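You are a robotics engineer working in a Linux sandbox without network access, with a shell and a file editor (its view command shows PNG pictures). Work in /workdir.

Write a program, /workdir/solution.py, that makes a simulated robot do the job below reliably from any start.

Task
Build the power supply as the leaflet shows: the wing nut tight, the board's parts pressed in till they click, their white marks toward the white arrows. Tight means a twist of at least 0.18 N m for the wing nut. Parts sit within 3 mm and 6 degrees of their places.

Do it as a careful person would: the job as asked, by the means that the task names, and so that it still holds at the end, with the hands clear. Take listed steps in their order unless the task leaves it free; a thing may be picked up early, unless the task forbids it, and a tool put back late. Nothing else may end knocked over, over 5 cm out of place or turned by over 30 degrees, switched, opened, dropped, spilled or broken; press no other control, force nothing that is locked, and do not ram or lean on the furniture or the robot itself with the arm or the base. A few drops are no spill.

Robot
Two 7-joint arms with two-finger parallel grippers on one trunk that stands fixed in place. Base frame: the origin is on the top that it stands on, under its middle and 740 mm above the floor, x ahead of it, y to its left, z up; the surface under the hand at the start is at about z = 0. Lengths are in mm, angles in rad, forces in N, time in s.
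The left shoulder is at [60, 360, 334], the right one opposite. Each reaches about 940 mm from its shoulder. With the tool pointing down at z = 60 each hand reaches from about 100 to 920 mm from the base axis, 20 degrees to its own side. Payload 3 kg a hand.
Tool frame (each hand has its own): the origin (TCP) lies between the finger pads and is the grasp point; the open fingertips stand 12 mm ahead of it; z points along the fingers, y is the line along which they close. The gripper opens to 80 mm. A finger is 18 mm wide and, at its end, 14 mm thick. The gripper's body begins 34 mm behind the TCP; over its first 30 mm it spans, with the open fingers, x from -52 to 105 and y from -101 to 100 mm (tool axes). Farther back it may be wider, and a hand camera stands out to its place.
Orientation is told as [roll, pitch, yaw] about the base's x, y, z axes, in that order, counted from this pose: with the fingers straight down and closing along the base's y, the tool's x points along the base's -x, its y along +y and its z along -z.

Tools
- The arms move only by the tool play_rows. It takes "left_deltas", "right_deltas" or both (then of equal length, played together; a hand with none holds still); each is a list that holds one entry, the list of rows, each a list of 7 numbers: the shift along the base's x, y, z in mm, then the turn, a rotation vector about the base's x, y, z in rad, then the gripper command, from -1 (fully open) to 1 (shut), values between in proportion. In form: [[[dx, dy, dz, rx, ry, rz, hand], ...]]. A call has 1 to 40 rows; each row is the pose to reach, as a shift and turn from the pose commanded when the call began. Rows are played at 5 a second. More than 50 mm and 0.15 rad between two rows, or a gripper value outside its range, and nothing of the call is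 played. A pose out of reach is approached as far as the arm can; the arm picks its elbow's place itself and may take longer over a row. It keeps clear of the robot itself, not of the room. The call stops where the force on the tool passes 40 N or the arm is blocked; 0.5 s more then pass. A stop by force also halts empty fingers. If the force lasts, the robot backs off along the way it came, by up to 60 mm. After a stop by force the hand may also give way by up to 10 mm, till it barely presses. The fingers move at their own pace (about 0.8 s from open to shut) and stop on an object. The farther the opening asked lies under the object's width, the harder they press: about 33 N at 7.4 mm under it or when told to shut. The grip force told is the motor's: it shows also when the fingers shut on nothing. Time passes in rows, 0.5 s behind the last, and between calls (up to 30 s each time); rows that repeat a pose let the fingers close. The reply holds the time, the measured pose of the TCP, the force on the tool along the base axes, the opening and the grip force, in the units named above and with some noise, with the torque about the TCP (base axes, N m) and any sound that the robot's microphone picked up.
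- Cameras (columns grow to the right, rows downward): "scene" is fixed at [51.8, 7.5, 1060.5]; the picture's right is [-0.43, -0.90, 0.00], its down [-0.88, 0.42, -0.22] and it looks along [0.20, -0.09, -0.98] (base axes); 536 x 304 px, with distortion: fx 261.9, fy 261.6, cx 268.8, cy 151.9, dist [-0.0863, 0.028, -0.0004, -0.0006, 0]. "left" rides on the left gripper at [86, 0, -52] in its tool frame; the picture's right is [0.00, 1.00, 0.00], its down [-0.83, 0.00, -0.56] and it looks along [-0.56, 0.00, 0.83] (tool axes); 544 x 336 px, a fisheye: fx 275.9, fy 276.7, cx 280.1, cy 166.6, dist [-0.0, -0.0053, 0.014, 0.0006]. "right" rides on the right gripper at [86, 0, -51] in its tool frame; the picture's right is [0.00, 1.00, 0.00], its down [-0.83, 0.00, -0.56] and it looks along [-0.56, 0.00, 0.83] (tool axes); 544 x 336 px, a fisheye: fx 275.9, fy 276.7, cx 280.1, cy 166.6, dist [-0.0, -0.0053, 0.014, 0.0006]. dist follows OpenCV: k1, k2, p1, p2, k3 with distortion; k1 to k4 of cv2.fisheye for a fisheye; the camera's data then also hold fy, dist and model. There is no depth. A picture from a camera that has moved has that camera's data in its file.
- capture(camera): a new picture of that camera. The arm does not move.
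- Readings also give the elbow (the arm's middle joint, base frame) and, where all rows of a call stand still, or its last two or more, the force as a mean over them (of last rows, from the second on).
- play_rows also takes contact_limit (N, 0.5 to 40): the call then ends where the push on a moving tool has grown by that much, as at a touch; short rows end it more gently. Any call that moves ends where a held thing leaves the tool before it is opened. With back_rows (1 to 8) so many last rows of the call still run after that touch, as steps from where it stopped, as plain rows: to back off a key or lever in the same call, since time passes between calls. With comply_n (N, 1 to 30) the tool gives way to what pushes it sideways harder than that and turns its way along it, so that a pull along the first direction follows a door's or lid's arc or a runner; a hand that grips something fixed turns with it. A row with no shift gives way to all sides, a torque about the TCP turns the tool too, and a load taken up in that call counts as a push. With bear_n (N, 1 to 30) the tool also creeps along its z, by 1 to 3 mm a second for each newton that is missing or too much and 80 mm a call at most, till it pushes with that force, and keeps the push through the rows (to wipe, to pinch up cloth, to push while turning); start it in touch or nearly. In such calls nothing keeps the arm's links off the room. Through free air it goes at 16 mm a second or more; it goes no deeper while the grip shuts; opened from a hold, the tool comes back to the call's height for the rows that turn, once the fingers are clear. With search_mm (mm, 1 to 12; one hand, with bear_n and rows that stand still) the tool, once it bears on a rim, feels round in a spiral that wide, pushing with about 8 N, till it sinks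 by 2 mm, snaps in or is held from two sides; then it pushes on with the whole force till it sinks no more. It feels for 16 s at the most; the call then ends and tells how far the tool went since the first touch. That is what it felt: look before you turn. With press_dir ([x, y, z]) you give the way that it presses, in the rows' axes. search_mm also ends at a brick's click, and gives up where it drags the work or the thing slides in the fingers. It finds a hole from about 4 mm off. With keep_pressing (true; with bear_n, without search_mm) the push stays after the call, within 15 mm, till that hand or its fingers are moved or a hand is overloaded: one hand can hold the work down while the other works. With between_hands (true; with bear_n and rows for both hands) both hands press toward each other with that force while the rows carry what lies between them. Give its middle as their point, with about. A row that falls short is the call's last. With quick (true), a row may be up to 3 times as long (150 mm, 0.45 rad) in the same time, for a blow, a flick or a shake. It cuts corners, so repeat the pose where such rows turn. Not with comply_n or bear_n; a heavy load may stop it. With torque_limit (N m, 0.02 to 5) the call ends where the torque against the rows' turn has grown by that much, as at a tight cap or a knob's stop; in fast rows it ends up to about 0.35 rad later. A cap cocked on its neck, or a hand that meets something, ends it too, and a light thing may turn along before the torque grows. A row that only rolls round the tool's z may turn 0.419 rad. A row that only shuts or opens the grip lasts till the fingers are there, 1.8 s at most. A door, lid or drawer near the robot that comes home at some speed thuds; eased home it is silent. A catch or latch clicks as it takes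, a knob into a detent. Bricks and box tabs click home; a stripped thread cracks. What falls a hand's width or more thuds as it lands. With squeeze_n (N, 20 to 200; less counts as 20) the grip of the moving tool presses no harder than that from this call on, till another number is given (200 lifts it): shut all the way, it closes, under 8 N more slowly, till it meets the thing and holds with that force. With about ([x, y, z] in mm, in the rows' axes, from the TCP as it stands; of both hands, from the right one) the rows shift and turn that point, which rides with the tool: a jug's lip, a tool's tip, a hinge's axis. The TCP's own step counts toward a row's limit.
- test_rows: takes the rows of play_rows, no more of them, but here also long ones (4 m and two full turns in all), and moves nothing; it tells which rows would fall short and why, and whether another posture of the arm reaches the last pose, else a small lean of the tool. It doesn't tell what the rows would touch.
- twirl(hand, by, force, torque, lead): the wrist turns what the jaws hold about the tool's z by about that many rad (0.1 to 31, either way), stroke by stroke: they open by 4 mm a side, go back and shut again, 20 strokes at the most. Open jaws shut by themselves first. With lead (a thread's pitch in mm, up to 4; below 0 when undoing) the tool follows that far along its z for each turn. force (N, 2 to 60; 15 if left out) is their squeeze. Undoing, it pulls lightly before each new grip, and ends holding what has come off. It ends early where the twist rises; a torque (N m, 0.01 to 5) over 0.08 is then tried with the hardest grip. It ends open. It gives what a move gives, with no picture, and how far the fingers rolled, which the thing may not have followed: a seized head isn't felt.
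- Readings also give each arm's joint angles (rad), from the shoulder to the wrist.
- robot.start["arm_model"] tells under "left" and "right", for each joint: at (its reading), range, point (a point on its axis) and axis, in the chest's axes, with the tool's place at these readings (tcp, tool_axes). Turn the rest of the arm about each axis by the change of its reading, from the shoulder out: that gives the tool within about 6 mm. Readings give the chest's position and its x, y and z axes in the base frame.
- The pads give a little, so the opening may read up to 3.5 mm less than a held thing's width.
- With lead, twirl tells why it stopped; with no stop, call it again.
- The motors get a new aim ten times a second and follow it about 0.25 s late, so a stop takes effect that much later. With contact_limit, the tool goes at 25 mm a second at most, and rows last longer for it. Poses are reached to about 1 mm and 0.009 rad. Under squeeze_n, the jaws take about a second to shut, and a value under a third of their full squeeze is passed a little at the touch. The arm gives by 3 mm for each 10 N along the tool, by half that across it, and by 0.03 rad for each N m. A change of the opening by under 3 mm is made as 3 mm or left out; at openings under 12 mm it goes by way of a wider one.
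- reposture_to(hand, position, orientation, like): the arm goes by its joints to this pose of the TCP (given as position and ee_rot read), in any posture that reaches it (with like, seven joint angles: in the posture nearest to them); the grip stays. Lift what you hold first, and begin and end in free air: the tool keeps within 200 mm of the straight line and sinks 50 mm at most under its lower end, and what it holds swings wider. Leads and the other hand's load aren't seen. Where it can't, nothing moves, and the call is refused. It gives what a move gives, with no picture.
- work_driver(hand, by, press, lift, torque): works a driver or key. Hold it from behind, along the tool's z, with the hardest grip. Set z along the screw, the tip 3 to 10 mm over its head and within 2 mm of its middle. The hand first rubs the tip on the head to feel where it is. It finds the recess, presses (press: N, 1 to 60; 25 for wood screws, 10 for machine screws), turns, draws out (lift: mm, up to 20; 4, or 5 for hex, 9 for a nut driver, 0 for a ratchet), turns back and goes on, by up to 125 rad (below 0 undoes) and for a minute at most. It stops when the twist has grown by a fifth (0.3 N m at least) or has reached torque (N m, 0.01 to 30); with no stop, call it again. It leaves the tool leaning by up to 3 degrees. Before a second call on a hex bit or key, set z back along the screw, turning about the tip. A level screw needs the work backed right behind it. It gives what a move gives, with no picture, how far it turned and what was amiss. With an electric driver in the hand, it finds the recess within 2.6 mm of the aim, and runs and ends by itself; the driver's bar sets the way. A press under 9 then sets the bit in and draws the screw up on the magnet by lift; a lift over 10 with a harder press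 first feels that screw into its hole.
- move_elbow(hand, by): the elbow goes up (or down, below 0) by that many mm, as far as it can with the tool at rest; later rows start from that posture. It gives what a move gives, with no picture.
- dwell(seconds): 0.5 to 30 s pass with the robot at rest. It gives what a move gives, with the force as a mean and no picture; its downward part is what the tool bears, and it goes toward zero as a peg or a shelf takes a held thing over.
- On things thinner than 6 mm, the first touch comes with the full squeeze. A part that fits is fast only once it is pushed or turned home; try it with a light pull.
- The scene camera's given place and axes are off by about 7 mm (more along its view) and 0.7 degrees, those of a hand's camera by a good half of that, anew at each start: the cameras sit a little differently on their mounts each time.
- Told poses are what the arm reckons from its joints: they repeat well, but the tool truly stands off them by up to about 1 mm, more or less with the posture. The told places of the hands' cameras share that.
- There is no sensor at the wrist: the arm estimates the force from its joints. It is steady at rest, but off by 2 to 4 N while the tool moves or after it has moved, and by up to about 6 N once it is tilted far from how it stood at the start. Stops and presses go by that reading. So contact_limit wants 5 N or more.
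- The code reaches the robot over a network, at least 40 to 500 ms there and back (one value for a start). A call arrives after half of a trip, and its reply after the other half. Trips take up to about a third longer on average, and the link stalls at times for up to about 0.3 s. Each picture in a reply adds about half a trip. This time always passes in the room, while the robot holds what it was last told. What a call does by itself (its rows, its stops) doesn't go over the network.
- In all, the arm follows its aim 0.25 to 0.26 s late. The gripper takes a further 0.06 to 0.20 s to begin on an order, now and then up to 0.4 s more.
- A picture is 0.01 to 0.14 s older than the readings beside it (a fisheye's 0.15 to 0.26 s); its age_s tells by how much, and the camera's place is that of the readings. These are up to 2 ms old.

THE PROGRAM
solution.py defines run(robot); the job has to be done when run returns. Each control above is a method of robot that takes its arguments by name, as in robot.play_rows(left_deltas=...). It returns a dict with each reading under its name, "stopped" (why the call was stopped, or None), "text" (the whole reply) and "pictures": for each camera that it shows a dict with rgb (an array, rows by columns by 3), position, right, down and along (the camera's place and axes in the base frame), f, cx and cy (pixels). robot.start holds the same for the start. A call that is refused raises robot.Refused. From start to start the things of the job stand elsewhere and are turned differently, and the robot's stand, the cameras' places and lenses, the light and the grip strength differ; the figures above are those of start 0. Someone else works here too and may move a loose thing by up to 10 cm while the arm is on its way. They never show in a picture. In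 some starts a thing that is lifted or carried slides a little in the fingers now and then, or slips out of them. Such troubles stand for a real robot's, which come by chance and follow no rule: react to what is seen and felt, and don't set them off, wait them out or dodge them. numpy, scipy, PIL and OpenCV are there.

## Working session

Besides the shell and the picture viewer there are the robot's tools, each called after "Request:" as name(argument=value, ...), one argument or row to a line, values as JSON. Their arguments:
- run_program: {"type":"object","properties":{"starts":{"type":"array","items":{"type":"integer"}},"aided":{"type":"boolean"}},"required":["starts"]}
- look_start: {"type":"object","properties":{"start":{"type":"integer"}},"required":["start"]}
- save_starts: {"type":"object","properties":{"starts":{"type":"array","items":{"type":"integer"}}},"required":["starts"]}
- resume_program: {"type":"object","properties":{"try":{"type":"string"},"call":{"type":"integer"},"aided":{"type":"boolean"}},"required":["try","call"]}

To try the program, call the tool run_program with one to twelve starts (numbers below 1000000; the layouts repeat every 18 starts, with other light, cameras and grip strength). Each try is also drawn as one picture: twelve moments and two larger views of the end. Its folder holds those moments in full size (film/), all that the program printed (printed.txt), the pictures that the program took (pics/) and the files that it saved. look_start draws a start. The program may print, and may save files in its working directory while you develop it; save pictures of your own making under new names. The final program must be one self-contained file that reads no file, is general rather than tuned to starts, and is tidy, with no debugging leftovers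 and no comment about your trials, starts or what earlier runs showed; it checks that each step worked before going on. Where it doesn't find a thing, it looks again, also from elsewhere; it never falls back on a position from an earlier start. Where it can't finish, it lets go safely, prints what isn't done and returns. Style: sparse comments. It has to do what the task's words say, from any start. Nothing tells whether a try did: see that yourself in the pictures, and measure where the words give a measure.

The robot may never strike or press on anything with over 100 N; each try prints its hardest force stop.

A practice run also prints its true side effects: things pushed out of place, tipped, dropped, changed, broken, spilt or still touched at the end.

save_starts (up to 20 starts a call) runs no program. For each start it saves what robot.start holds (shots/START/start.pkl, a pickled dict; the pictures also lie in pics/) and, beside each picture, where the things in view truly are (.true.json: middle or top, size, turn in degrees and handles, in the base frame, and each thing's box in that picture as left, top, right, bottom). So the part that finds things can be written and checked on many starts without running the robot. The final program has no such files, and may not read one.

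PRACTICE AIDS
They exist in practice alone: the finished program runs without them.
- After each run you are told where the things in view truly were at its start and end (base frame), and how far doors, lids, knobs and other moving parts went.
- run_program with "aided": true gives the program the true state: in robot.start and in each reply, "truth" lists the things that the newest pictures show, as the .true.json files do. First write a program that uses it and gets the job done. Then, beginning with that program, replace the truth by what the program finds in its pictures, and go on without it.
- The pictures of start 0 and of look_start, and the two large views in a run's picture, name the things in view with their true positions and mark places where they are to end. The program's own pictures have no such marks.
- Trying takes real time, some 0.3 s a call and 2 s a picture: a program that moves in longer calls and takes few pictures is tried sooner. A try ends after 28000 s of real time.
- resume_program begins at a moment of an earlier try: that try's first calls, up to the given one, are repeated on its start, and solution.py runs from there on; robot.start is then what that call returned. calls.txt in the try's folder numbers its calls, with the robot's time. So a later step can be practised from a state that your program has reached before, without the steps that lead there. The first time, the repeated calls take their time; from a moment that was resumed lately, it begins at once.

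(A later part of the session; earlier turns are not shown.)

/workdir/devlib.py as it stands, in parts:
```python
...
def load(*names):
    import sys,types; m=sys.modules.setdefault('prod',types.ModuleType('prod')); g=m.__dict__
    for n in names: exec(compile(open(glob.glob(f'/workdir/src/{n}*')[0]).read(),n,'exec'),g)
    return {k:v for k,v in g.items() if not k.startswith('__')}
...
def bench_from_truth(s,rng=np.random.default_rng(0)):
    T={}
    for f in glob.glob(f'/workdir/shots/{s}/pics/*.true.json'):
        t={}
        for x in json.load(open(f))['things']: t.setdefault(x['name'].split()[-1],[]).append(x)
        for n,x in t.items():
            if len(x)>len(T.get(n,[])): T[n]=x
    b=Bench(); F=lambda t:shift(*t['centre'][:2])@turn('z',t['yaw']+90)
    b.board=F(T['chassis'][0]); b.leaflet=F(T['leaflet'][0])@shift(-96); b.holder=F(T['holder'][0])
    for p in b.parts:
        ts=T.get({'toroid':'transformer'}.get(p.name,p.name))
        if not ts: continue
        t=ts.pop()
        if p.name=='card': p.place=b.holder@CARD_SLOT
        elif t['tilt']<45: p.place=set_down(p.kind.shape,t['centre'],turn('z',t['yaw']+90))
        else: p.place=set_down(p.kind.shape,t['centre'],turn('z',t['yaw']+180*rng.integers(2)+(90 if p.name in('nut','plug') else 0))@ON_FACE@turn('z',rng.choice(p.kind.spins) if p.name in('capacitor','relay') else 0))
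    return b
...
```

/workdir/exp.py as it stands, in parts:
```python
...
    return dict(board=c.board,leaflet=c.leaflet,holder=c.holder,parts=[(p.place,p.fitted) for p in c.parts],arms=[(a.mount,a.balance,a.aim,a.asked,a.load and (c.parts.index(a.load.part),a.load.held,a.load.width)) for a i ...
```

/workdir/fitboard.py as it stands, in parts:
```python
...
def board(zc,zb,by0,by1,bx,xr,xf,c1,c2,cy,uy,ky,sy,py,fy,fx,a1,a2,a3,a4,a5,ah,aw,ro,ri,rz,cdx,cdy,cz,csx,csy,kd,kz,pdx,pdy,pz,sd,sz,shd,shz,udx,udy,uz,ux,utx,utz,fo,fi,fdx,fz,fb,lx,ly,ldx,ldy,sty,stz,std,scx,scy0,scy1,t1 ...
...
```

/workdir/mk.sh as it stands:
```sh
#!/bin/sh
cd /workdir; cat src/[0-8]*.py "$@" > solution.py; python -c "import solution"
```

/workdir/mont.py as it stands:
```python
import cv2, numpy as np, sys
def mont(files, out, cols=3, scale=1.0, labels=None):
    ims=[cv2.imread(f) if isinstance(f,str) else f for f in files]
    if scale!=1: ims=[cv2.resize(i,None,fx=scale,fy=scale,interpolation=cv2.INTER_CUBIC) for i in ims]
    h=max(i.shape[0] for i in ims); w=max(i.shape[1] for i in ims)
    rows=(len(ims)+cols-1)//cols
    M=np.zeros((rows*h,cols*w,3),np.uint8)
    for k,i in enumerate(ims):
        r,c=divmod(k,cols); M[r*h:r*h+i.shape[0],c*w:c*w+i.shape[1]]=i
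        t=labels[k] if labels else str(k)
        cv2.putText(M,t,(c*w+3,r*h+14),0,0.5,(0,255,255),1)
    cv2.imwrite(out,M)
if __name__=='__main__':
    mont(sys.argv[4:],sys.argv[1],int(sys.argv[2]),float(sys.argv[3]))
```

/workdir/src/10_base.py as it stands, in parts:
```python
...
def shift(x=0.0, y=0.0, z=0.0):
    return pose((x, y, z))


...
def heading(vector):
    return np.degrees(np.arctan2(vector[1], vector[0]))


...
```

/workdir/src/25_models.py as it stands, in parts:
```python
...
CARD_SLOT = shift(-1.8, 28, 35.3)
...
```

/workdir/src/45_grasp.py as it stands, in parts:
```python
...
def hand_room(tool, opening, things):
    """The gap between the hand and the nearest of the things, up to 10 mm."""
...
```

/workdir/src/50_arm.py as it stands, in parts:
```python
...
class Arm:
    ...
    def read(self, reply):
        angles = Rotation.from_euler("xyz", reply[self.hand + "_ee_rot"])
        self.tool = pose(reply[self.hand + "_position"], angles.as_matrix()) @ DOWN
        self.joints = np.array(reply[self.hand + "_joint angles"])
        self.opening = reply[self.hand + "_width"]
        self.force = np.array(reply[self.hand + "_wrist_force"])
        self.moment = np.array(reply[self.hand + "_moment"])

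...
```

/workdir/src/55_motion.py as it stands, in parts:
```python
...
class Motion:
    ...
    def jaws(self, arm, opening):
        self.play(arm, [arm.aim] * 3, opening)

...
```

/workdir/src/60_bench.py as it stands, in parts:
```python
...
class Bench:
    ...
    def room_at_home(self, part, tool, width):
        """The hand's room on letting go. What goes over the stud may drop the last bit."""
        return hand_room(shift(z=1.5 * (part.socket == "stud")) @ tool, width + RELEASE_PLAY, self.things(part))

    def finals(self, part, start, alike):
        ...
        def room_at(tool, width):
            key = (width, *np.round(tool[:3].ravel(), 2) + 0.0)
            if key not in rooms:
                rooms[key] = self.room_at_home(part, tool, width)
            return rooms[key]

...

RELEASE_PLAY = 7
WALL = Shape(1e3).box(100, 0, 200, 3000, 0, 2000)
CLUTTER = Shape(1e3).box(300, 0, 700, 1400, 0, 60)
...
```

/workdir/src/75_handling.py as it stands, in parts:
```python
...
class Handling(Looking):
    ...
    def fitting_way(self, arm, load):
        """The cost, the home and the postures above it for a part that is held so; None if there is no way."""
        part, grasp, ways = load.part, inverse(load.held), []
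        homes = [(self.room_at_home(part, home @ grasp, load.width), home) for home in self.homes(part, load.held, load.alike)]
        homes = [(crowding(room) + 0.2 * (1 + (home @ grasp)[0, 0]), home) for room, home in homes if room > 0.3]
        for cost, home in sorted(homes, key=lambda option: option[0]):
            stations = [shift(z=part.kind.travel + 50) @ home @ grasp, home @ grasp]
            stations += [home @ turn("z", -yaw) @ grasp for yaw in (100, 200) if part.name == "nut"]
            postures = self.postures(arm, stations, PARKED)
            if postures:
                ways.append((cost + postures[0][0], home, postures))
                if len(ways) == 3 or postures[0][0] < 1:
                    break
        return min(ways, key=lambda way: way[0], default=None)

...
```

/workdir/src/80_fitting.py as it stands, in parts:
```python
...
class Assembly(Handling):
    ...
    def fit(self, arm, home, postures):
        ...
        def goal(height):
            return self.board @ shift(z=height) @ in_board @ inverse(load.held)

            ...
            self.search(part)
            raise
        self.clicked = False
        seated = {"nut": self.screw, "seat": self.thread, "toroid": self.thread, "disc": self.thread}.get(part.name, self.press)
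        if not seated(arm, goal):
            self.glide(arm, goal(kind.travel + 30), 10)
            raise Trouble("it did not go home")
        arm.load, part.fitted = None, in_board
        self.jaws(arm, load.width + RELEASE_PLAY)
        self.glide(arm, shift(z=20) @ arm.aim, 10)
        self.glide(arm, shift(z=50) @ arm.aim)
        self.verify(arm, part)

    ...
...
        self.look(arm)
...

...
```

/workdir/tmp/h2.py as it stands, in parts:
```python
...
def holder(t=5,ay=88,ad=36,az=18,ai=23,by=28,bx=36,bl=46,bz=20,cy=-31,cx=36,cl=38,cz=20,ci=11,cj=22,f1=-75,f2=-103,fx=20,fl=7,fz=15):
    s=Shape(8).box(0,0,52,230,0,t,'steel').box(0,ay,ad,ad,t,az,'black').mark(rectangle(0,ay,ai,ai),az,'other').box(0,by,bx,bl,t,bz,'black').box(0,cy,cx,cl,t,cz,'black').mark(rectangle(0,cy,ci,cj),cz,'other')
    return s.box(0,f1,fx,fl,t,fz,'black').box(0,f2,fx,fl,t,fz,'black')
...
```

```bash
            self.play(arm, [arm.aim] * 4, bear_n=12 if arm.load.part.socket == "stud" else 20, search_mm=3, press_dir=[0, 0, -1])
            debug("search", self.height(arm), (inverse(goal(0)) @ arm.tool)[:2, 3], arm.force, said(self))
            self.relieve(arm)
            if self.height(arm) > before - 1.5 or self.clicked or self.height(arm) < depth + 4:
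                break
            self.board = shift(*(arm.tool - goal(0))[:2, 3]) @ self.board

    def relieve(self, arm):
        """Takes back the push that stays in the arm's give after a press."""
        for _ in range(2):
            if arm.force[2] > 7:
                self.play(arm, [shift(z=0.3 * arm.force[2] - 0.5) @ arm.aim] * 3)
                debug("relieve", arm.force)
            arm.aim = arm.tool

    def thread(self, arm, goal):
        self.lower(arm, goal, -1.5)
        return self.height(arm) < 3.5 or self.misfit(arm)

    def press(self, arm, goal):
        load = arm.load
        self.lower(arm, goal, -2)
        for _ in range(2):
            if self.height(arm) < load.part.kind.travel - 1.5 or self.clicked:
                self.play(arm, [arm.aim] * 10, bear_n=30, press_dir=[0, 0, -1])
                debug("press", self.height(arm), (inverse(goal(0)) @ arm.tool)[:2, 3], arm.force, arm.opening, said(self))
                self.relieve(arm)
            if self.clicked:
                return True
        depth = self.height(arm)
        if not self.glide(arm, shift(z=8) @ arm.aim, 1, contact_limit=10) and depth < 2.5:
            debug("fast", self.height(arm), arm.force)
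            self.glide(arm, goal(depth), 1, contact_limit=10)
            return True
        if depth < 2.5 and any(turned[2, 2] < 0 for turned in load.alike):
            self.glide(arm, goal(load.part.kind.travel + 30), 5)
            if inverse(load.held)[2, 2] < 0:
                load.held = load.held @ INVERTED
            load.alike = HALF_TURNS
            raise Trouble("it is the wrong end up")
        return self.misfit(arm)

    def misfit(self, arm):
        arm.load.doubtful, arm.load.misfits = True, arm.load.misfits + 1
        return False

    def screw(self, arm, goal):
        self.glide(arm, goal(arm.load.part.kind.travel - 4), 2, contact_limit=6)
        debug("nut touch", self.height(arm), arm.force, arm.moment, said(self))
        self.look(arm)
        raise SystemError("nut")

    def verify(self, arm, part):
        view, kind, place = self.look(arm), part.kind, self.board @ part.fitted
        self.sight(arm, view)
        view.hiding, place = self.in_the_way(part), self.board @ part.fitted
        found, share = refine([view], kind.shape, place, (1, 1, 2, 0.02, 0.02, 0.03), (6, 4, 2), "other")
        found = read_marks([view], kind, found, MARK_MARGIN)
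        debug("fitted", share, evidence([view], kind, found), degs(inverse(place) @ found), truly(part, place))


MOST_STEPS = 24
E
cat > exp.py <<'E'
import traceback
def run(robot):
    t0=time.time(); c=Assembly(robot)
    try:
        c.survey(); debug('surveyed',time.time()-t0,c.reply['time'],[p.name for p in c.parts if p.place is None])
        for part in c.parts:
            debug('==',part.name,round(time.time()-t0),c.reply['time'])
            try: c.install(part)
            except Trouble as e:
                print('FAILED',part.name,e); debug('FAILED',part.name,e)
                c.stand_back()
                for a in c.arms:
                    if a.load: c.lay_down(a)
    except Exception: print(traceback.format_exc())
    finally:
        save_log(); pickle.dump(state(c),open('state.pkl','wb'))
    print('end',time.time()-t0,c.reply['time'])
def state(c):
    return dict(board=c.board,leaflet=c.leaflet,holder=c.holder,parts=[(p.place,p.fitted) for p in c.parts],arms=[(a.mount,a.balance,a.aim,a.asked,a.load and (c.parts.index(a.load.part),a.load.held,a.load.width)) for a in c.arms])
E
./mk.sh exp.py && cat > tmp/p3.py <<'E'
import sys,time; sys.path.insert(0,'/workdir')
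import devlib
from devlib import *
globals().update(load('70','75','80'))
import prod
S=pickle.load(open('shots/0/start.pkl','rb'))
class R: start=S
quiet=len(sys.argv)<4
if quiet: prod.debug=lambda *a:None
for s in eval(sys.argv[1]):
    c=Assembly(R); b=bench_from_truth(s); c.board,c.leaflet,c.holder,c.parts=b.board,b.leaflet,b.holder,b.parts; c.unsurveyed=False
    for a in c.arms: a.joints=PARKED.copy()
    out=[]
    for part in c.parts:
        if part.place is not None and (len(sys.argv)<3 or sys.argv[2]=='all' or part.name in sys.argv[2]):
            t=time.time(); res=[]
            c.inspect=lambda p:c.by_reach(p.place[:3,3])[0]
            c.pick=lambda arm,p,g,o,q:res.append(f'{arm.hand[0]} {g.way} c{g.cost:.1f} q{q[0][0]:.1f}')
            old=prod.debug
            def dbg(*a):
                if a[0]=='plan': res.append(a[1][5:9])
                old(*a)
            prod.debug=dbg
            try: c.fetch(part)
            except Trouble as e: res.append('NONE')
            prod.debug=old
            out.append(f"{part.name[:4]} {' '.join(res)} {time.time()-t:.0f}s")
        part.place=None; part.fitted=shift(*SOCKETS[part.socket],part.kind.seated)
    print(s,' | '.join(out).replace('np.int64','').replace(', ',','),flush=True)
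E
(timeout 550 python tmp/p3.py "[2,3,5,8]" > tmp/pa.txt 2>&1 &) ; timeout 550 python tmp/p3.py "[9,14,15,0]"; sleep 5; cat tmp/pa.txt
```

```text
9 seat fitt l (0,90,0) c1.4 q0.1 2s | toro fitt r (0,270,0) c0.0 q1.7 2s | disc fitt l (0,60,0) c2.2 q0.5 2s | capa movi r (1,0,50) c0.1 q0.1 6s | capa hand r (0,90,130) c0.4 q2.2 2s | card fitt r (0,270,0) c0.1 q1.8 1s | sink hand r (1,180,130) c0.4 q1.3 4s | fuse fitt r (0,270,0) c1.8 q0.4 1s | rela hand r (0,0,-100) c0.0 q0.3 2s | knob movi r (0,240,50) c0.7 q0.9 6s | plug movi r (3,0,-70) c0.9 q0.3 4s
2 seat fitt l (0,180,0) c1.4 q1.3 2s | toro fitt l (0,210,0) c0.0 q1.7 2s | disc fitt l (0,180,0) c2.2 q0.4 2s | nut stan r (1,0,-60) c4.8 q0.5 1s | capa movi r (0,180,-40) c0.8 q2.8 6s | capa hand l (0,70,110) c0.1 q0.4 3s | card movi r (1,0,50) c0.6 q0.2 4s | sink hand r (1,180,60) c0.2 q2.1 3s | fuse movi r (0,90,40) c3.0 q1.6 1s | rela hand r (0,180,130) c0.4 q0.3 3s | knob fitt r (0,270,0) c0.0 q0.1 2s | plug hand r (1,0,-100) c0.3 q2.3 3sTraceback (most recent call last):
  File "/workdir/tmp/p3.py", line 11, in <module>
    c=Assembly(R); b=bench_from_truth(s); c.board,c.leaflet,c.holder,c.parts=b.board,b.leaflet,b.holder,b.parts; c.unsurveyed=False
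                     ~~~~~~~~~~~~~~~~^^^
  File "/workdir/devlib.py", line 80, in bench_from_truth
    b.board=F(T['chassis'][0]); b.leaflet=F(T['leaflet'][0])@shift(-96); b.holder=F(T['holder'][0])
                                                                                    ~^^^^^^^^^^
KeyError: 'holder'
```

```bash
cd /workdir && python - <<'E'
s=open('devlib.py').read()
s=s.replace("b.holder=F(T['holder'][0])","b.holder=F(T['holder'][0]) if 'holder' in T else None").replace("        if p.name=='card': p.place=b.holder@CARD_SLOT","        if p.name=='card': p.place=None if b.holder is None else b.holder@CARD_SLOT")
open('devlib.py','w').write(s)
E
cat tmp/pa.txt; python - <<'E'
import sys; sys.path.insert(0,'/workdir')
from devlib import *
for s in range(18):
    b=bench_from_truth(s)
    P=[(p.name[:4],p.place[:2,3]) for p in b.parts if p.place is not None]
    r=lambda q:min(np.linalg.norm(q-(60,y)) for y in (360,-360))
    print(s,len(P),b.board[:2,3],None if b.holder is None else (b.holder[:2,3],round(heading(b.holder[:,0]))),[(n,q.round().astype(int).tolist(),round(r(q))) for n,q in P if r(q)<235 or n=='card'])
E
python tmp/p3.py "[2]" card v
```

```text
2 seat fitt l (0,180,0) c1.4 q1.3 2s | toro fitt l (0,210,0) c0.0 q1.7 2s | disc fitt l (0,180,0) c2.2 q0.4 2s | nut stan r (1,0,-60) c4.8 q0.5 1s | capa movi r (0,180,-40) c0.8 q2.8 6s | capa hand l (0,70,110) c0.1 q0.4 3s | card movi r (1,0,50) c0.6 q0.2 4s | sink hand r (1,180,60) c0.2 q2.1 3s | fuse movi r (0,90,40) c3.0 q1.6 1s | rela hand r (0,180,130) c0.4 q0.3 3s | knob fitt r (0,270,0) c0.0 q0.1 2s | plug hand r (1,0,-100) c0.3 q2.3 3s
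0 12 [385. -80.] (array([ 420., -431.]), 0) [('card', [418, -403], 361), ('rela', [264, -340], 205)]
1 12 [385.  20.] (array([ 399., -293.]), -8) [('card', [401, -265], 354), ('rela', [266, -375], 207)]
2 12 [285. -80.] (array([ 264., -373.]), -1) [('capa', [104, -224], 143), ('card', [263, -345], 203), ('sink', [132, -149], 223), ('fuse', [159, -464], 144)]
3 12 [335.  20.] (array([ 323., -303.]), 7) [('seat', [196, 264], 166), ('capa', [175, -266], 149), ('card', [318, -275], 271)]
4 12 [385.  20.] (array([ 352., -293.]), 7) [('toro', [259, 367], 199), ('card', [347, -265], 302)]
5 12 [385. -30.] (array([ 360., -344.]), 0) [('seat', [207, 229], 197), ('capa', [235, -334], 177), ('card', [358, -316], 301), ('knob', [293, -378], 234)]
6 12 [335. -80.] (array([ 294., -397.]), -1) [('card', [293, -369], 233)]
7 12 [385.  20.] (array([ 423., -306.]), -3) [('card', [423, -278], 372), ('fuse', [292, -335], 233), ('plug', [291, -387], 233)]
  . choice right (1, 0, 50) 0.86 0
  . plan plan_moving right (1, 0, 50) [1.15 0.   7.96] 0.62 57
2 card movi r (1,0,50) c0.6 q0.2 4sTraceback (most recent call last):
  File "<stdin>", line 4, in <module>
  File "/workdir/devlib.py", line 80, in bench_from_truth
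    b.board=F(T['chassis'][0]); b.leaflet=F(T['leaflet'][0])@shift(-96); b.holder=F(T['holder'][0]) if 'holder' in T else None
              ~^^^^^^^^^^^
KeyError: 'chassis'
```

```bash
cd /workdir && python - <<'E'
def sub(path, old, new, count=1):
    s=open(path).read(); assert old in s, (path, old); open(path,'w').write(s.replace(old,new,count))
p='src/60_bench.py'
sub(p,'''        """The hand's room on letting go. What goes over the stud may drop the last bit."""
        return hand_room(shift(z=1.5 * (part.socket == "stud")) @ tool, width + RELEASE_PLAY, self.things(part))
''','''        """The hand's room on letting go, and its opening then. What goes over the stud may drop the last bit."""
        tool, things = shift(z=1.5 * (part.socket == "stud")) @ tool, self.things(part)
        room = hand_room(tool, width + 7, things)
        return (room, width + 7) if room > 2 or room < -1 else (min(hand_room(tool, width + 4, things), 2), width + 4)
''')
sub(p,"rooms[key] = self.room_at_home(part, tool, width)","rooms[key] = self.room_at_home(part, tool, width)[0]")
sub(p,"RELEASE_PLAY = 7\n","")
sub('src/75_handling.py',"homes = [(self.room_at_home(part, home @ grasp, load.width), home) for","homes = [(self.room_at_home(part, home @ grasp, load.width)[0], home) for")
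sub('src/80_fitting.py',"self.jaws(arm, load.width + RELEASE_PLAY)","self.jaws(arm, self.room_at_home(part, goal(0), load.width)[1])")
E
python tmp/p3.py "[2]" card v; ./mk.sh exp.py
```

```text
  . choice left (1, 180, 0) 1.6 1.62
  . plan plan_fitting left (1, 180, 0) [ 0. -0. 14.] 0.73 57
2 card fitt l (1,180,0) c0.7 q0.9 1s
```

Request:
run_program(
  starts=[1,2,3,5,8,14],
  aided=true,
)

```text
start 1: the program ran to its end; ended at 466 s after 249 calls; force stops 0; side effects: psu nut is still touched; picture: runs/018_start1/film.png
truly, at the start (base frame, mm): transformer seat middle [465.0, 452.0, 8.0], turned 172.0 degrees; toroid transformer middle [196.0, 138.0, 14.0], turned -172.0 degrees; clamp disc middle [427.0, 262.0, 8.0], turned 26.0 degrees; wing nut middle [607.0, 292.0, 7.0], turned 82.0 degrees; can capacitor middle [607.0, -318.0, 13.0], turned -22.0 degrees; can capacitor middle [516.0, -355.0, 13.0], turned -137.0 degrees; regulator card middle [400.0, -265.0, 35.0], turned -98.0 degrees; heat sink middle [372.0, -451.0, 11.0], turned 170.0 degrees; cartridge fuse middle [255.0, -150.0, 5.0], turned 30.0 degrees; plug-in relay middle [266.0, -375.0, 14.0], turned 73.0 degrees; pointer knob middle [530.0, -259.0, 10.0], turned 169.0 degrees; terminal plug middle [530.0, -163.0, 8.0], turned 162.0 degrees; parts holder middle [399.0, -293.0, 11.0], turned -98.0 degrees; power supply leaflet middle [662.0, 2.0, 133.0], turned -89.0 degrees; power supply chassis middle [385.0, 20.0, 30.0], turned -90.0 degrees
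truly, at the end (base frame, mm): transformer seat middle [385.0, 132.0, 16.0], turned 82.0 degrees; toroid transformer middle [385.0, 133.0, 26.0], turned 125.0 degrees; clamp disc middle [384.0, 132.0, 42.0], turned -95.0 degrees; wing nut middle [385.0, 132.0, 63.0], turned -90.0 degrees; can capacitor middle [607.0, -318.0, 13.0], turned -22.0 degrees; can capacitor middle [516.0, -355.0, 13.0], turned -137.0 degrees; heat sink middle [372.0, -451.0, 11.0], turned 170.0 degrees; pointer knob middle [530.0, -259.0, 10.0], turned 169.0 degrees; terminal plug middle [530.0, -163.0, 8.0], turned 162.0 degrees; power supply chassis middle [385.0, 20.0, 30.0], turned -90.0 degrees; power supply leaflet middle [662.0, 2.0, 133.0], turned -89.0 degrees; parts holder middle [399.0, -293.0, 11.0], turned -98.0 degrees
Traceback (most recent call last):
  File "solution.py", line 2144, in run
    try: c.install(part)
         ~~~~~~~~~^^^^^^
  File "solution.py", line 2000, in install
    self.advance(part)
    ~~~~~~~~~~~~^^^^^^
  File "solution.py", line 2018, in advance
    return self.fit(arm, *way[1:])
           ~~~~~~~~^^^^^^^^^^^^^^^
  File "solution.py", line 2053, in fit
    if not seated(arm, goal):
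           ~~~~~~^^^^^^^^^^^
  File "solution.py", line 2125, in screw
    raise SystemError("nut")
SystemError: nut

end 270.4683504104614 465.0

start 2: the program ran to its end; ended at 393 s after 234 calls; force stops 0; side effects: psu nut is still touched; picture: runs/018_start2/film.png
truly, at the start (base frame, mm): transformer seat middle [381.0, 259.0, 8.0], turned 14.0 degrees; toroid transformer middle [290.0, 140.0, 14.0], turned -106.0 degrees; clamp disc middle [497.0, 302.0, 8.0], turned 46.0 degrees; wing nut middle [133.0, -35.0, 7.0], turned 92.0 degrees; can capacitor middle [419.0, 48.0, 13.0], turned 49.0 degrees; can capacitor middle [104.0, -224.0, 13.0], turned -158.0 degrees; regulator card middle [261.0, -345.0, 35.0], turned -91.0 degrees; heat sink middle [132.0, -149.0, 11.0], turned 92.0 degrees; cartridge fuse middle [159.0, -464.0, 5.0], turned 117.0 degrees; plug-in relay middle [325.0, -534.0, 14.0], turned 88.0 degrees; pointer knob middle [502.0, -393.0, 10.0], turned -6.0 degrees; terminal plug middle [386.0, -259.0, 8.0], turned -76.0 degrees; power supply leaflet middle [571.0, 5.0, 133.0], turned -89.0 degrees; parts holder middle [264.0, -373.0, 11.0], turned -91.0 degrees; power supply chassis middle [285.0, -80.0, 30.0], turned -90.0 degrees
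truly, at the end (base frame, mm): transformer seat middle [286.0, 32.0, 16.0], turned -106.0 degrees; toroid transformer middle [285.0, 32.0, 26.0], turned -167.0 degrees; clamp disc middle [284.0, 32.0, 42.0], turned 103.0 degrees; wing nut middle [285.0, 29.0, 68.0], turned 0.0 degrees; can capacitor middle [419.0, 48.0, 13.0], turned 49.0 degrees; can capacitor middle [104.0, -224.0, 13.0], turned -158.0 degrees; regulator card middle [261.0, -345.0, 35.0], turned -91.0 degrees; heat sink middle [132.0, -149.0, 11.0], turned 92.0 degrees; plug-in relay middle [325.0, -534.0, 14.0], turned 88.0 degrees; pointer knob middle [502.0, -393.0, 10.0], turned -6.0 degrees; terminal plug middle [386.0, -259.0, 8.0], turned -76.0 degrees; power supply chassis middle [285.0, -80.0, 30.0], turned -90.0 degrees; power supply leaflet middle [571.0, 5.0, 133.0], turned -89.0 degrees; parts holder middle [264.0, -373.0, 11.0], turned -91.0 degrees
Traceback (most recent call last):
  File "solution.py", line 2144, in run
    try: c.install(part)
         ~~~~~~~~~^^^^^^
  File "solution.py", line 2000, in install
    self.advance(part)
    ~~~~~~~~~~~~^^^^^^
  File "solution.py", line 2018, in advance
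    return self.fit(arm, *way[1:])
           ~~~~~~~~^^^^^^^^^^^^^^^
  File "solution.py", line 2053, in fit
    if not seated(arm, goal):
           ~~~~~~^^^^^^^^^^^
  File "solution.py", line 2125, in screw
    raise SystemError("nut")
SystemError: nut

end 213.44419527053833 392.6

start 3: the program ran to its end; ended at 4160 s after 3048 calls; force stops 5, the hardest at 40 N; side effects: none; picture: runs/018_start3/film.png
truly, at the start (base frame, mm): transformer seat middle [196.0, 264.0, 8.0], turned 125.0 degrees; toroid transformer middle [353.0, 283.0, 14.0], turned 166.0 degrees; clamp disc middle [564.0, 366.0, 8.0], turned 171.0 degrees; wing nut middle [308.0, 378.0, 7.0], turned -143.0 degrees; can capacitor middle [546.0, -396.0, 13.0], turned 60.0 degrees; can capacitor middle [175.0, -266.0, 13.0], turned 97.0 degrees; regulator card middle [317.0, -275.0, 35.0], turned -83.0 degrees; heat sink middle [447.0, -44.0, 11.0], turned 81.0 degrees; cartridge fuse middle [431.0, -164.0, 5.0], turned -176.0 degrees; plug-in relay middle [441.0, -286.0, 14.0], turned -178.0 degrees; pointer knob middle [533.0, -322.0, 10.0], turned 170.0 degrees; terminal plug middle [235.0, -24.0, 8.0], turned 67.0 degrees; power supply leaflet middle [590.0, -12.0, 133.0], turned -92.0 degrees; parts holder middle [323.0, -303.0, 11.0], turned -83.0 degrees; power supply chassis middle [335.0, 20.0, 30.0], turned -90.0 degrees
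truly, at the end (base frame, mm): transformer seat middle [196.0, 264.0, 8.0], turned 125.0 degrees; can capacitor middle [371.0, 54.0, 40.0], turned -91.0 degrees; can capacitor middle [175.0, -266.0, 13.0], turned 97.0 degrees; regulator card middle [369.0, -50.0, 41.0], turned -89.0 degrees; heat sink middle [447.0, -44.0, 11.0], turned 81.0 degrees; cartridge fuse middle [299.0, 54.0, 30.0], turned 90.0 degrees; plug-in relay middle [299.0, 2.0, 36.0], turned -90.0 degrees; pointer knob middle [299.0, -50.0, 35.0], turned -91.0 degrees; terminal plug middle [299.0, -105.0, 31.0], turned -90.0 degrees; power supply chassis middle [335.0, 20.0, 30.0], turned -90.0 degrees; parts holder middle [323.0, -303.0, 11.0], turned -83.0 degrees; power supply leaflet middle [590.0, -12.0, 133.0], turned -92.0 degrees
FAILED seat the arm met something on its way
FAILED nut it slipped out of the jaws
FAILED capacitor no hand gets a view of it
FAILED sink it is not where it was
end 1693.9346764087677 4159.3

start 5: the program ran to its end; ended at 3520 s after 1907 calls; force stops 1, the hardest at 40 N; side effects: none; picture: runs/018_start5/film.png
truly, at the start (base frame, mm): transformer seat middle [207.0, 229.0, 8.0], turned 120.0 degrees; toroid transformer middle [634.0, 255.0, 14.0], turned -22.0 degrees; clamp disc middle [421.0, 231.0, 8.0], turned 20.0 degrees; wing nut middle [348.0, 172.0, 7.0], turned 151.0 degrees; can capacitor middle [235.0, -334.0, 13.0], turned 40.0 degrees; can capacitor middle [545.0, -388.0, 13.0], turned 52.0 degrees; regulator card middle [357.0, -316.0, 35.0], turned -90.0 degrees; heat sink middle [467.0, -228.0, 11.0], turned 105.0 degrees; cartridge fuse middle [294.0, -508.0, 5.0], turned -121.0 degrees; plug-in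 relay middle [536.0, -451.0, 14.0], turned -32.0 degrees; pointer knob middle [293.0, -378.0, 10.0], turned 29.0 degrees; terminal plug middle [264.0, -240.0, 8.0], turned 166.0 degrees; power supply leaflet middle [662.0, -74.0, 133.0], turned -89.0 degrees; parts holder middle [360.0, -344.0, 11.0], turned -90.0 degrees; power supply chassis middle [385.0, -30.0, 30.0], turned -90.0 degrees
truly, at the end (base frame, mm): transformer seat middle [385.0, 82.0, 16.0], turned 133.0 degrees; toroid transformer middle [385.0, 81.0, 26.0], turned 8.0 degrees; clamp disc middle [385.0, 82.0, 42.0], turned -37.0 degrees; can capacitor middle [421.0, -48.0, 40.0], turned -90.0 degrees; regulator card middle [419.0, -100.0, 41.0], turned -90.0 degrees; heat sink middle [419.0, 504.0, 15.0], turned 0.0 degrees; cartridge fuse middle [349.0, 5.0, 30.0], turned 90.0 degrees; plug-in relay middle [349.0, -48.0, 36.0], turned -90.0 degrees; pointer knob middle [349.0, -100.0, 35.0], turned -92.0 degrees; terminal plug middle [349.0, -154.0, 31.0], turned -89.0 degrees; power supply chassis middle [385.0, -30.0, 30.0], turned -90.0 degrees; parts holder middle [360.0, -344.0, 11.0], turned -90.0 degrees; power supply leaflet middle [662.0, -74.0, 133.0], turned -89.0 degrees
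FAILED nut it has slid in the jaws
FAILED sink it has slid in the jaws
end 1570.4423985481262 3518.9

start 8: the program ran to its end; ended at 679 s after 384 calls; force stops 0; side effects: psu nut is still touched; picture: runs/018_start8/film.png
truly, at the start (base frame, mm): transformer seat middle [105.0, 240.0, 8.0], turned 71.0 degrees; toroid transformer middle [356.0, 389.0, 14.0], turned 101.0 degrees; clamp disc middle [523.0, 229.0, 8.0], turned 156.0 degrees; wing nut middle [546.0, 353.0, 7.0], turned 16.0 degrees; can capacitor middle [73.0, -196.0, 13.0], turned 125.0 degrees; can capacitor middle [173.0, -281.0, 13.0], turned 105.0 degrees; regulator card middle [257.0, -267.0, 35.0], turned -90.0 degrees; heat sink middle [367.0, -266.0, 11.0], turned -99.0 degrees; cartridge fuse middle [306.0, -314.0, 5.0], turned -61.0 degrees; plug-in relay middle [269.0, -424.0, 19.0], turned -78.0 degrees; pointer knob middle [529.0, -375.0, 10.0], turned 44.0 degrees; terminal plug middle [174.0, -142.0, 8.0], turned -157.0 degrees; power supply leaflet middle [559.0, -47.0, 133.0], turned -84.0 degrees; parts holder middle [260.0, -295.0, 11.0], turned -90.0 degrees
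truly, at the end (base frame, mm): transformer seat middle [105.0, 240.0, 8.0], turned 71.0 degrees; toroid transformer middle [285.0, 132.0, 22.0], turned -17.0 degrees; clamp disc middle [284.0, 132.0, 38.0], turned 142.0 degrees; wing nut middle [293.0, 131.0, 67.0], turned 91.0 degrees; can capacitor middle [73.0, -196.0, 13.0], turned 125.0 degrees; can capacitor middle [173.0, -281.0, 13.0], turned 105.0 degrees; regulator card middle [257.0, -267.0, 35.0], turned -90.0 degrees; heat sink middle [367.0, -266.0, 11.0], turned -99.0 degrees; cartridge fuse middle [306.0, -314.0, 5.0], turned -61.0 degrees; plug-in relay middle [269.0, -424.0, 19.0], turned -78.0 degrees; pointer knob middle [529.0, -375.0, 10.0], turned 44.0 degrees; terminal plug middle [174.0, -142.0, 8.0], turned -157.0 degrees; power supply chassis middle [285.0, 20.0, 30.0], turned -90.0 degrees; power supply leaflet middle [559.0, -47.0, 133.0], turned -84.0 degrees; parts holder middle [260.0, -295.0, 11.0], turned -90.0 degrees
FAILED seat no hand gets a view of it
Traceback (most recent call last):
  File "solution.py", line 2144, in run
    try: c.install(part)
         ~~~~~~~~~^^^^^^
  File "solution.py", line 2000, in install
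    self.advance(part)
    ~~~~~~~~~~~~^^^^^^
  File "solution.py", line 2018, in advance
    return self.fit(arm, *way[1:])
           ~~~~~~~~^^^^^^^^^^^^^^^
  File "solution.py", line 2053, in fit
    if not seated(arm, goal):
           ~~~~~~^^^^^^^^^^^
  File "solution.py", line 2125, in screw
    raise SystemError("nut")
SystemError: nut

end 455.02622270584106 678.9

start 14: the program ran to its end; ended at 585 s after 367 calls; force stops 0; side effects: psu nut is still touched; picture: runs/018_start14/film.png
truly, at the start (base frame, mm): transformer seat middle [62.0, 188.0, 8.0], turned 59.0 degrees; toroid transformer middle [406.0, 319.0, 14.0], turned 89.0 degrees; clamp disc middle [423.0, 141.0, 8.0], turned 14.0 degrees; wing nut middle [264.0, 247.0, 7.0], turned -141.0 degrees; can capacitor middle [314.0, -419.0, 13.0], turned -78.0 degrees; can capacitor middle [405.0, -414.0, 13.0], turned -91.0 degrees; regulator card middle [198.0, -308.0, 35.0], turned -78.0 degrees; heat sink middle [301.0, -192.0, 11.0], turned -132.0 degrees; cartridge fuse middle [451.0, -232.0, 5.0], turned -152.0 degrees; plug-in relay middle [405.0, -62.0, 14.0], turned -43.0 degrees; pointer knob middle [391.0, -185.0, 10.0], turned 109.0 degrees; terminal plug middle [179.0, -171.0, 8.0], turned -141.0 degrees; power supply leaflet middle [579.0, 89.0, 133.0], turned -90.0 degrees; power supply chassis middle [285.0, 20.0, 30.0], turned -90.0 degrees
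truly, at the end (base frame, mm): transformer seat middle [285.0, 132.0, 16.0], turned -61.0 degrees; toroid transformer middle [285.0, 132.0, 26.0], turned -32.0 degrees; clamp disc middle [284.0, 132.0, 42.0], turned 12.0 degrees; wing nut middle [287.0, 131.0, 67.0], turned -90.0 degrees; can capacitor middle [314.0, -419.0, 13.0], turned -78.0 degrees; can capacitor middle [405.0, -414.0, 13.0], turned -91.0 degrees; regulator card middle [198.0, -308.0, 35.0], turned -78.0 degrees; heat sink middle [301.0, -192.0, 11.0], turned -132.0 degrees; cartridge fuse middle [451.0, -232.0, 5.0], turned -152.0 degrees; plug-in relay middle [405.0, -62.0, 14.0], turned -43.0 degrees; pointer knob middle [391.0, -185.0, 10.0], turned 109.0 degrees; terminal plug middle [179.0, -171.0, 8.0], turned -141.0 degrees; power supply chassis middle [285.0, 20.0, 30.0], turned -90.0 degrees; power supply leaflet middle [579.0, 89.0, 133.0], turned -90.0 degrees
Traceback (most recent call last):
  File "solution.py", line 2144, in run
    try: c.install(part)
         ~~~~~~~~~^^^^^^
  File "solution.py", line 2000, in install
    self.advance(part)
    ~~~~~~~~~~~~^^^^^^
  File "solution.py", line 2018, in advance
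    return self.fit(arm, *way[1:])
           ~~~~~~~~^^^^^^^^^^^^^^^
  File "solution.py", line 2053, in fit
    if not seated(arm, goal):
           ~~~~~~^^^^^^^^^^^
  File "solution.py", line 2125, in screw
    raise SystemError("nut")
SystemError: nut

end 329.19653248786926 584.8
```

```bash
cd /workdir
for s in 1 2 14; do echo "--- $s"; awk '/== nut/,0' runs/018_start$s/dbg.txt | grep -v "locate\|choice" | cut -c1-210 | head -42; done
```

```text
--- 1
  . == nut 161 254.1
  . inspect nut 2 0.68 0.97 [605.83 292.57   6.37] 89.98 (array([-1.17,  0.57, -0.63]), 82.0, 90)
  . plan plan_moving left (2, 0, -100) [-8.37  0.48 -1.9 ] 0.97 26
  . close_in 28 0.7 1.32 [-0.2   0.24  0.47 -1.49 -0.11 -0.43] (array([-0.68,  0.74, -0.44]), 82.0, 90)
  . close_in 0 0.68 1.08 [-0.77  0.36  0.01  0.82 -0.2   0.18] (array([-0.62,  1.11,  0.33]), 82.0, 90)
  . close_in None 0.6 0.89 [-0.16 -0.2  -0.1  -0.63  0.11 -0.06] (array([-0.75,  0.92,  0.5 ]), 82.0, 90)
  . grip 12.0 13 [-0.11  0.11  0.07  0.04  0.06 -0.75] 41.9
  . load 12.0 0.5 0.51  [ 0.13  0.25 -0.22] 0.94 [ 2.06  0.28 -1.41] 0.52 (array([-0.88,  1.54,  0.29]), 81.0, 91)
  . lay [1. 0. 0.] 0
  . inspect nut 2 0.74 1.41 [520.42 501.19   6.47] 90.04 (array([-1.58,  0.19, -0.53]), 88.0, 90)
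  . plan plan_moving left (2, 180, 80) [-6.4  -2.13 -1.9 ] 0.48 26
  . close_in 28 0.79 1.37 [-0.04 -0.02  0.01  1.03  0.24 -0.  ] (array([-1.57,  0.17, -0.49]), 88.0, 90)
  . close_in 0 0.67 1.09 [-0.72 -0.49  0.05 -0.05 -0.11  0.03] (array([-1.54, -0.18,  0.31]), 88.0, 90)
  . close_in None 0.58 0.77 [-0.11  0.53 -0.06  0.24 -0.26 -0.58] (array([-1.57,  0.37,  0.32]), 88.0, 90)
  . grip 12.0 13 [-0.14 -0.04  0.09  0.19  0.56  0.28] 42.0
  . load 12.0 0.46 0.51  [0.07 0.1  0.17] 2.61 [-6.97 -0.11  5.06] 63.98 (array([-1.46,  0.52, -0.06]), 85.0, 90)
  . lay [1. 0. 0.] 0
  . inspect nut 2 0.73 1.49 [519.17 498.37   7.23] 89.53 (array([-0.83,  0.37,  0.23]), 44.0, 90)
  . plan plan_moving left (2, 180, -80) [ 6.4  -2.13 -1.9 ] 0.48 26
  . close_in 28 0.76 1.63 [ 0.2   0.35 -0.37  0.5  -0.14  0.1 ] (array([-1.36,  0.39,  0.36]), 44.0, 90)
  . close_in 0 0.73 1.18 [-0.01  0.12  0.12 -0.08 -0.1   0.  ] (array([-1.36,  0.22,  0.32]), 44.0, 90)
  . close_in None 0.64 0.89 [ 0.84  0.44  0.07 -0.77  0.1  -0.33] (array([-1.77, -0.24,  1.05]), 44.0, 90)
  . grip 12.0 13 [ 0.7  -0.39 -0.46 -0.12  0.26  0.64] 42.0
  . load 12.0 0.69 0.76  [ 0.01 -0.06 -0.3 ] 2.78 [ 2.1  -0.06 -1.69] 4.34 (array([-2.27, -0.99,  1.44]), 44.0, 90)
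  . lay [-1. -0. -0.] 3
  . inspect nut 2 0.63 1.31 [519.99 499.81   6.75] 89.99 (array([-1.01,  0.81, -0.25]), 46.0, 90)
  . plan plan_standing left (1, 180, 70) [-8.93  0.    5.75] 3.01 47.2
  . close_in 28 0.47 1.19 [-0.14  0.82 -0.38 -1.32 -0.09  0.21] (array([-0.74,  1.67, -0.11]), 46.0, 90)
  . close_in 0 0.41 0.64 [-0.29 -0.06  0.19 -1.02 -0.21  0.38] (array([-0.64,  1.51,  0.18]), 46.0, 90)
  . close_in None 0.39 0.49 [-0.99  0.09  0.06  1.13  0.52  0.24] (array([-0.54,  1.53,  1.18]), 46.0, 90)
  . grip 32.6 34.2 [-0.26 -0.11 -1.37  0.61 -0.48  1.13] 41.7
  . load 32.6 0.49 0.66 DOUBT [ 0.01 -0.16 -0.24] 0.23 [ 7.15 -0.05 -4.49] 4.46 (array([-0.24,  0.19,  1.2 ]), 47.0, 90)
  . TROUBLE nut it has slid in the jaws
  . examine 2 0.71 [-0.18 13.85  0.06] [ 2.55  0.02 -1.34] (array([-0.4 ,  2.03,  1.68]), -179.0, 71)
  . lay [-0. -0. -1.] 6
  . inspect nut 2 0.73 0.87 [521.76 498.44   8.05] 1.45 (array([-1.24,  0.44, -0.95]), -124.0, 0)
  . plan plan_fitting left (1, 0, 0) [-0.   0.   7.5] 1.3 47.2
  . close_in 28 0.83 1.26 [-0.01 -0.29  0.41  0.07  0.33 -0.55] (array([-1.41,  0.2 , -0.53]), -124.0, 0)
  . close_in 0 0.88 1.21 [-0.53  0.18  0.87  0.05  0.2  -0.4 ] (array([-1.72,  0.64,  0.35]), -124.0, 0)
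  . close_in None 0.8 1.51 [ 0.22  0.09 -0.4   0.   -0.19 -0.48] (array([-1.5 ,  0.59, -0.06]), -124.0, 0)
  . grip 33.0 34.2 [-0.44  0.46  0.14 -0.16 -0.08  0.56] 41.9
  . load 33.0 0.83 0.85  [ 0.16  0.13 -0.25] 0.93 [ 0.78  0.21 -0.69] 0.51 (array([-1.72,  0.2 ,  0.8 ]), -124.0, 1)
--- 2
  . == nut 151 250.4
  . refused right [-0.79  0.07  0.98  2.47 -0.72  1.    0.01] [-0.43  0.62  1.43  2.84 -1.3   0.61  0.15]
  . refused right [-0.58  0.31  1.18  2.66 -0.98  0.78  0.06] [-0.43  0.62  1.43  2.84 -1.3   0.61  0.15]
  . refused right [-0.64  0.66  1.59  2.64 -1.33  0.67 -0.38] [-0.43  0.62  1.43  2.84 -1.3   0.61  0.15]
  . refused right [-0.54  0.62  1.51  2.74 -1.31  0.63 -0.12] [-0.43  0.62  1.43  2.84 -1.3   0.61  0.15]
  . refused right [-0.54  0.62  1.51  2.74 -1.31  0.63 -0.12] [-0.43  0.62  1.43  2.84 -1.3   0.61  0.15]
  . refused right [-0.49  0.61  1.48  2.79 -1.29  0.61  0.01] [-0.43  0.62  1.43  2.84 -1.3   0.61  0.15]
  . refused right [-1.    0.98  1.45  2.56 -1.33  0.76 -0.01] [-0.58  1.57  1.42  2.82 -1.72  1.49  0.2 ]
  . refused right [-0.78  1.22  1.43  2.69 -1.5   1.07  0.09] [-0.58  1.57  1.42  2.82 -1.72  1.49  0.2 ]
  . refused right [-0.78  1.22  1.43  2.69 -1.5   1.07  0.09] [-0.58  1.57  1.42  2.82 -1.72  1.49  0.2 ]
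  . refused right [-0.68  1.33  1.42  2.76 -1.58  1.23  0.15] [-0.58  1.57  1.42  2.82 -1.72  1.49  0.2 ]
  . refused right [-0.68  1.33  1.42  2.76 -1.58  1.23  0.15] [-0.58  1.57  1.42  2.82 -1.72  1.49  0.2 ]
  . refused right [-0.62  1.38  1.42  2.79 -1.63  1.3   0.18] [-0.58  1.57  1.42  2.82 -1.72  1.49  0.2 ]
  . refused right [ 1.93 -0.81 -0.98  2.68 -1.42  1.24  0.12] [ 2.59 -1.34 -1.71  2.82 -1.64  1.28  0.22]
  . refused right [ 2.24 -0.99 -1.33  2.75 -1.49  1.19  0.17] [ 2.59 -1.34 -1.71  2.82 -1.64  1.28  0.22]
  . refused right [ 2.24 -0.99 -1.33  2.75 -1.49  1.19  0.17] [ 2.59 -1.34 -1.71  2.82 -1.64  1.28  0.22]
  . refused right [ 2.41 -1.09 -1.51  2.79 -1.53  1.16  0.19] [ 2.59 -1.34 -1.71  2.82 -1.64  1.28  0.22]
  . refused right [ 2.41 -1.09 -1.51  2.79 -1.53  1.16  0.19] [ 2.59 -1.34 -1.71  2.82 -1.64  1.28  0.22]
  . refused right [ 2.5  -1.14 -1.61  2.81 -1.56  1.15  0.21] [ 2.59 -1.34 -1.71  2.82 -1.64  1.28  0.22]
  . inspect nut 2 0.64 1.46 [133.29 -35.61   7.11] 90.1 (array([ 0.29, -0.61,  0.11]), 92.0, 90)
  . plan plan_standing right (1, 0, -50) [-8.81  0.    7.89] 3.53 47.2
  . close_in 28 0.82 0.37 [ 0.04 -0.05  0.07 -0.16  0.   -0.03] (array([ 0.35, -0.65,  0.08]), 92.0, 90)
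  . close_in 0 0.86 0.69 [-0.08  0.07  0.08  0.13 -0.12 -0.07] (array([ 0.44, -0.58,  0.15]), 92.0, 90)
  . close_in None 0.86 1.39 [-0.1   0.02  0.15 -0.58 -0.03 -0.09] (array([ 0.59, -0.56,  0.26]), 92.0, 90)
  . grip 32.8 34.2 [-0.13  0.73  0.19  0.39  0.07 -0.2 ] 41.3
  . load 32.8 0.85 0.87  [-0.24 -0.02  0.33] 0.81 [-1.36 -0.13  1.32] 1.35 (array([ 1.17, -0.43, -0.55]), 92.0, 90)
  . lay [-0. -0. -1.] 18
  . inspect nut 2 0.77 1.12 [ 439.69 -502.69    8.37] 3.2 (array([-0.31, -0.69, -0.63]), 179.0, 0)
  . plan plan_fitting right (1, 0, 0) [-0.   0.   7.5] 1.3 47.2
  . close_in 28 0.82 1.22 [-0.12 -0.16  0.38  0.18  0.2  -0.64] (array([-0.16, -0.8 , -0.24]), 179.0, 0)
  . close_in 0 0.84 1.52 [-0.33  0.12  0.32 -0.17 -0.31  0.39] (array([-0.29, -1.1 ,  0.1 ]), 179.0, 0)
  . close_in None 0.82 1.66 [-0.22  0.07  0.12 -0.01 -0.71 -0.02] (array([-0.37, -1.31,  0.23]), 179.0, 0)
  . grip 33.2 34.2 [ 0.71  0.19 -0.18  0.09 -0.85  0.23] 42.5
  . load 33.2 0.78 0.82  [ 0.44  0.12 -0.54] 1.92 [ 1.36  0.07 -1.2 ] 2.22 (array([-0.93, -1.42,  0.79]), 179.0, 0)
  . load 33.2 0.74 0.74  [ 0.34 -0.02 -0.29] 0.38 [ 0.97  0.03 -0.78] 0.28 (array([0.31, 0.59, 0.99]), 0.0, 1)
  . board 0.84 [-0.7  -0.71  0.16  0.06 -0.06 -0.32]
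  . load 33.2 0.72 0.74  [ 0.22 -0.   -0.15] 0.15 [ 0.72  0.04 -0.52] 0.13 (array([0.46, 1.55, 0.76]), 0.0, 0)
  . board 0.85 [ 0.28 -0.86 -0.24  0.16 -0.15  0.09]
  . nut touch 11.61 [-0.7 -0.5  0.1] [ 0.12 -0.08  0.01] ["stopped in row 3 (right hand): the force on the tool changed by as much as was asked; the commanded pose now lies on the row's line, as far along as t"
--- 14
  . == nut 170 259.1
  . refused left [-1.09 -0.46  1.54  2.86 -0.74 -0.04  1.35] [-1.41 -0.37  1.62  2.9  -2.01 -0.42  1.77]
  . refused left [-1.09 -0.46  1.54  2.86 -0.74 -0.04  1.35] [-1.25 -0.41  1.58  2.88 -1.37 -0.23  1.56]
  . refused left [-1.2  -0.17  1.43  2.71 -1.27 -0.38  1.44] [-1.41 -0.37  1.62  2.9  -2.01 -0.42  1.77]
  . refused left [-1.29 -0.25  1.51  2.81 -1.64 -0.38  1.59] [-1.41 -0.37  1.62  2.9  -2.01 -0.42  1.77]
  . refused left [-1.29 -0.25  1.51  2.81 -1.64 -0.38  1.59] [-1.41 -0.37  1.62  2.9  -2.01 -0.42  1.77]
  . refused left [-1.29 -0.25  1.51  2.81 -1.64 -0.38  1.59] [-1.35 -0.31  1.57  2.86 -1.83 -0.4   1.68]
  . inspect nut 2 0.75 1.65 [263.18 247.11   6.16] 89.99 (array([-0.82,  0.11, -0.84]), -141.0, 90)
  . plan plan_moving left (2, 0, -60) [-9.96 -0.75 -1.9 ] 1.39 26
  . close_in 28 0.84 1.59 [-0.21 -0.16 -0.51 -0.51  0.18 -0.05] (array([-0.38, -0.19, -0.63]), -141.0, 90)
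  . close_in 0 0.4 -1.99 [-0.19 -0.01  0.03 -0.18  0.13 -0.04] (array([-52.39,   0.84,   0.56]), -124.0, 123)
  . TROUBLE nut it has gone
  . inspect nut 2 0.29 -0.62 [292.05 248.24  17.3 ] 97.69 (array([-23.95,   2.24,  11.3 ]), -124.0, 123)
  . TROUBLE nut it is not where it was
  . board 54605.43
  . leaflet 45183.21
  . holder 9584.11
  . card 1.02
  . 0 [316.16 244.63] 171.31 [  0.16 171.31] [171.31]
  . inspect nut 2 0.88 1.53 [314.94 245.82   5.63] 122.46 (array([-1.06, -0.18, -0.37]), -124.0, 123)
  . plan plan_moving left (1, 0, -120) [-9.96  0.    0.75] 3.73 47.2
  . close_in 28 0.72 1.27 [-0.27 -0.15  0.16  0.34  0.24  0.13] (array([-1.2 ,  0.1 , -0.23]), -124.0, 123)
  . close_in 0 0.64 0.84 [-0.18 -0.05 -0.33 -0.46  0.31 -0.26] (array([-1.04,  0.04,  0.1 ]), -124.0, 123)
  . close_in None 0.54 0.76 [ 0.19  0.08 -1.27  1.25 -0.05  0.71] (array([-0.12, -0.7 ,  0.63]), -124.0, 123)
  . grip 32.8 34.2 [ 0.91  0.18 -0.63  0.15 -0.25  1.4 ] 33.8
  . load 32.8 0.5 0.8 DOUBT [ 0.2  -0.06 -0.65] 1.79 [ 5.72  0.38 -4.05] 4.04 (array([ 0.59, -0.31,  0.99]), -124.0, 123)
  . TROUBLE nut it has slid in the jaws
  . refused left [-0.52  0.25  1.13  2.68  2.45 -0.38  0.65] [-0.1   0.06  0.85  2.67  1.29  0.11 -0.07]
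  . refused left [-0.35  0.16  1.03  2.68  1.84 -0.13  0.31] [-0.1   0.06  0.85  2.67  1.29  0.11 -0.07]
  . refused left [-0.35  0.16  1.03  2.68  1.84 -0.13  0.31] [-0.01  0.01  0.8   2.67  0.98  0.23 -0.24]
  . examine 2 0.78 [-0.59  3.88  0.02] [ 2.23  0.39 -1.25] (array([0.64, 4.13, 1.51]), 1.0, 120)
  . lay [1. 0. 0.] 6
  . inspect nut 2 0.78 1.45 [543.35 498.35   6.65] 91.81 (array([-0.65,  0.35, -0.35]), 46.0, 90)
  . plan plan_moving left (2, 180, -100) [ 6.4   2.13 -1.9 ] 0.49 26
  . close_in 28 0.8 1.26 [-0.13  0.15 -0.21  0.47  0.3  -0.36] (array([-0.92,  0.38, -0.44]), 46.0, 90)
  . close_in 0 0.73 1.04 [ 0.38  0.22 -0.02  0.53  0.38 -0.35] (array([-1.03,  0.28, -0.03]), 46.0, 90)
  . close_in None 0.56 0.83 [ 0.26 -0.08 -0.15 -0.1  -0.1   0.27] (array([-1.04,  0.47,  0.21]), 46.0, 90)
  . grip 12.2 13 [ 0.2  -0.02 -0.03  0.03 -0.31  0.25] 33.6
  . load 12.2 0.54 0.63  [0.03 0.05 0.15] 1.21 [-6.05 -0.41  5.24] 6.37 (array([-0.11,  0.7 , -0.14]), 42.0, 91)
  . lay [-1. -0. -0.] 0
  . inspect nut 2 0.7 1.31 [536.15 502.64   6.45] 90.08 (array([-0.85,  0.64, -0.55]), 43.0, 90)
  . plan plan_standing left (1, 180, 70) [-8.93  0.    5.75] 3.01 47.2
```

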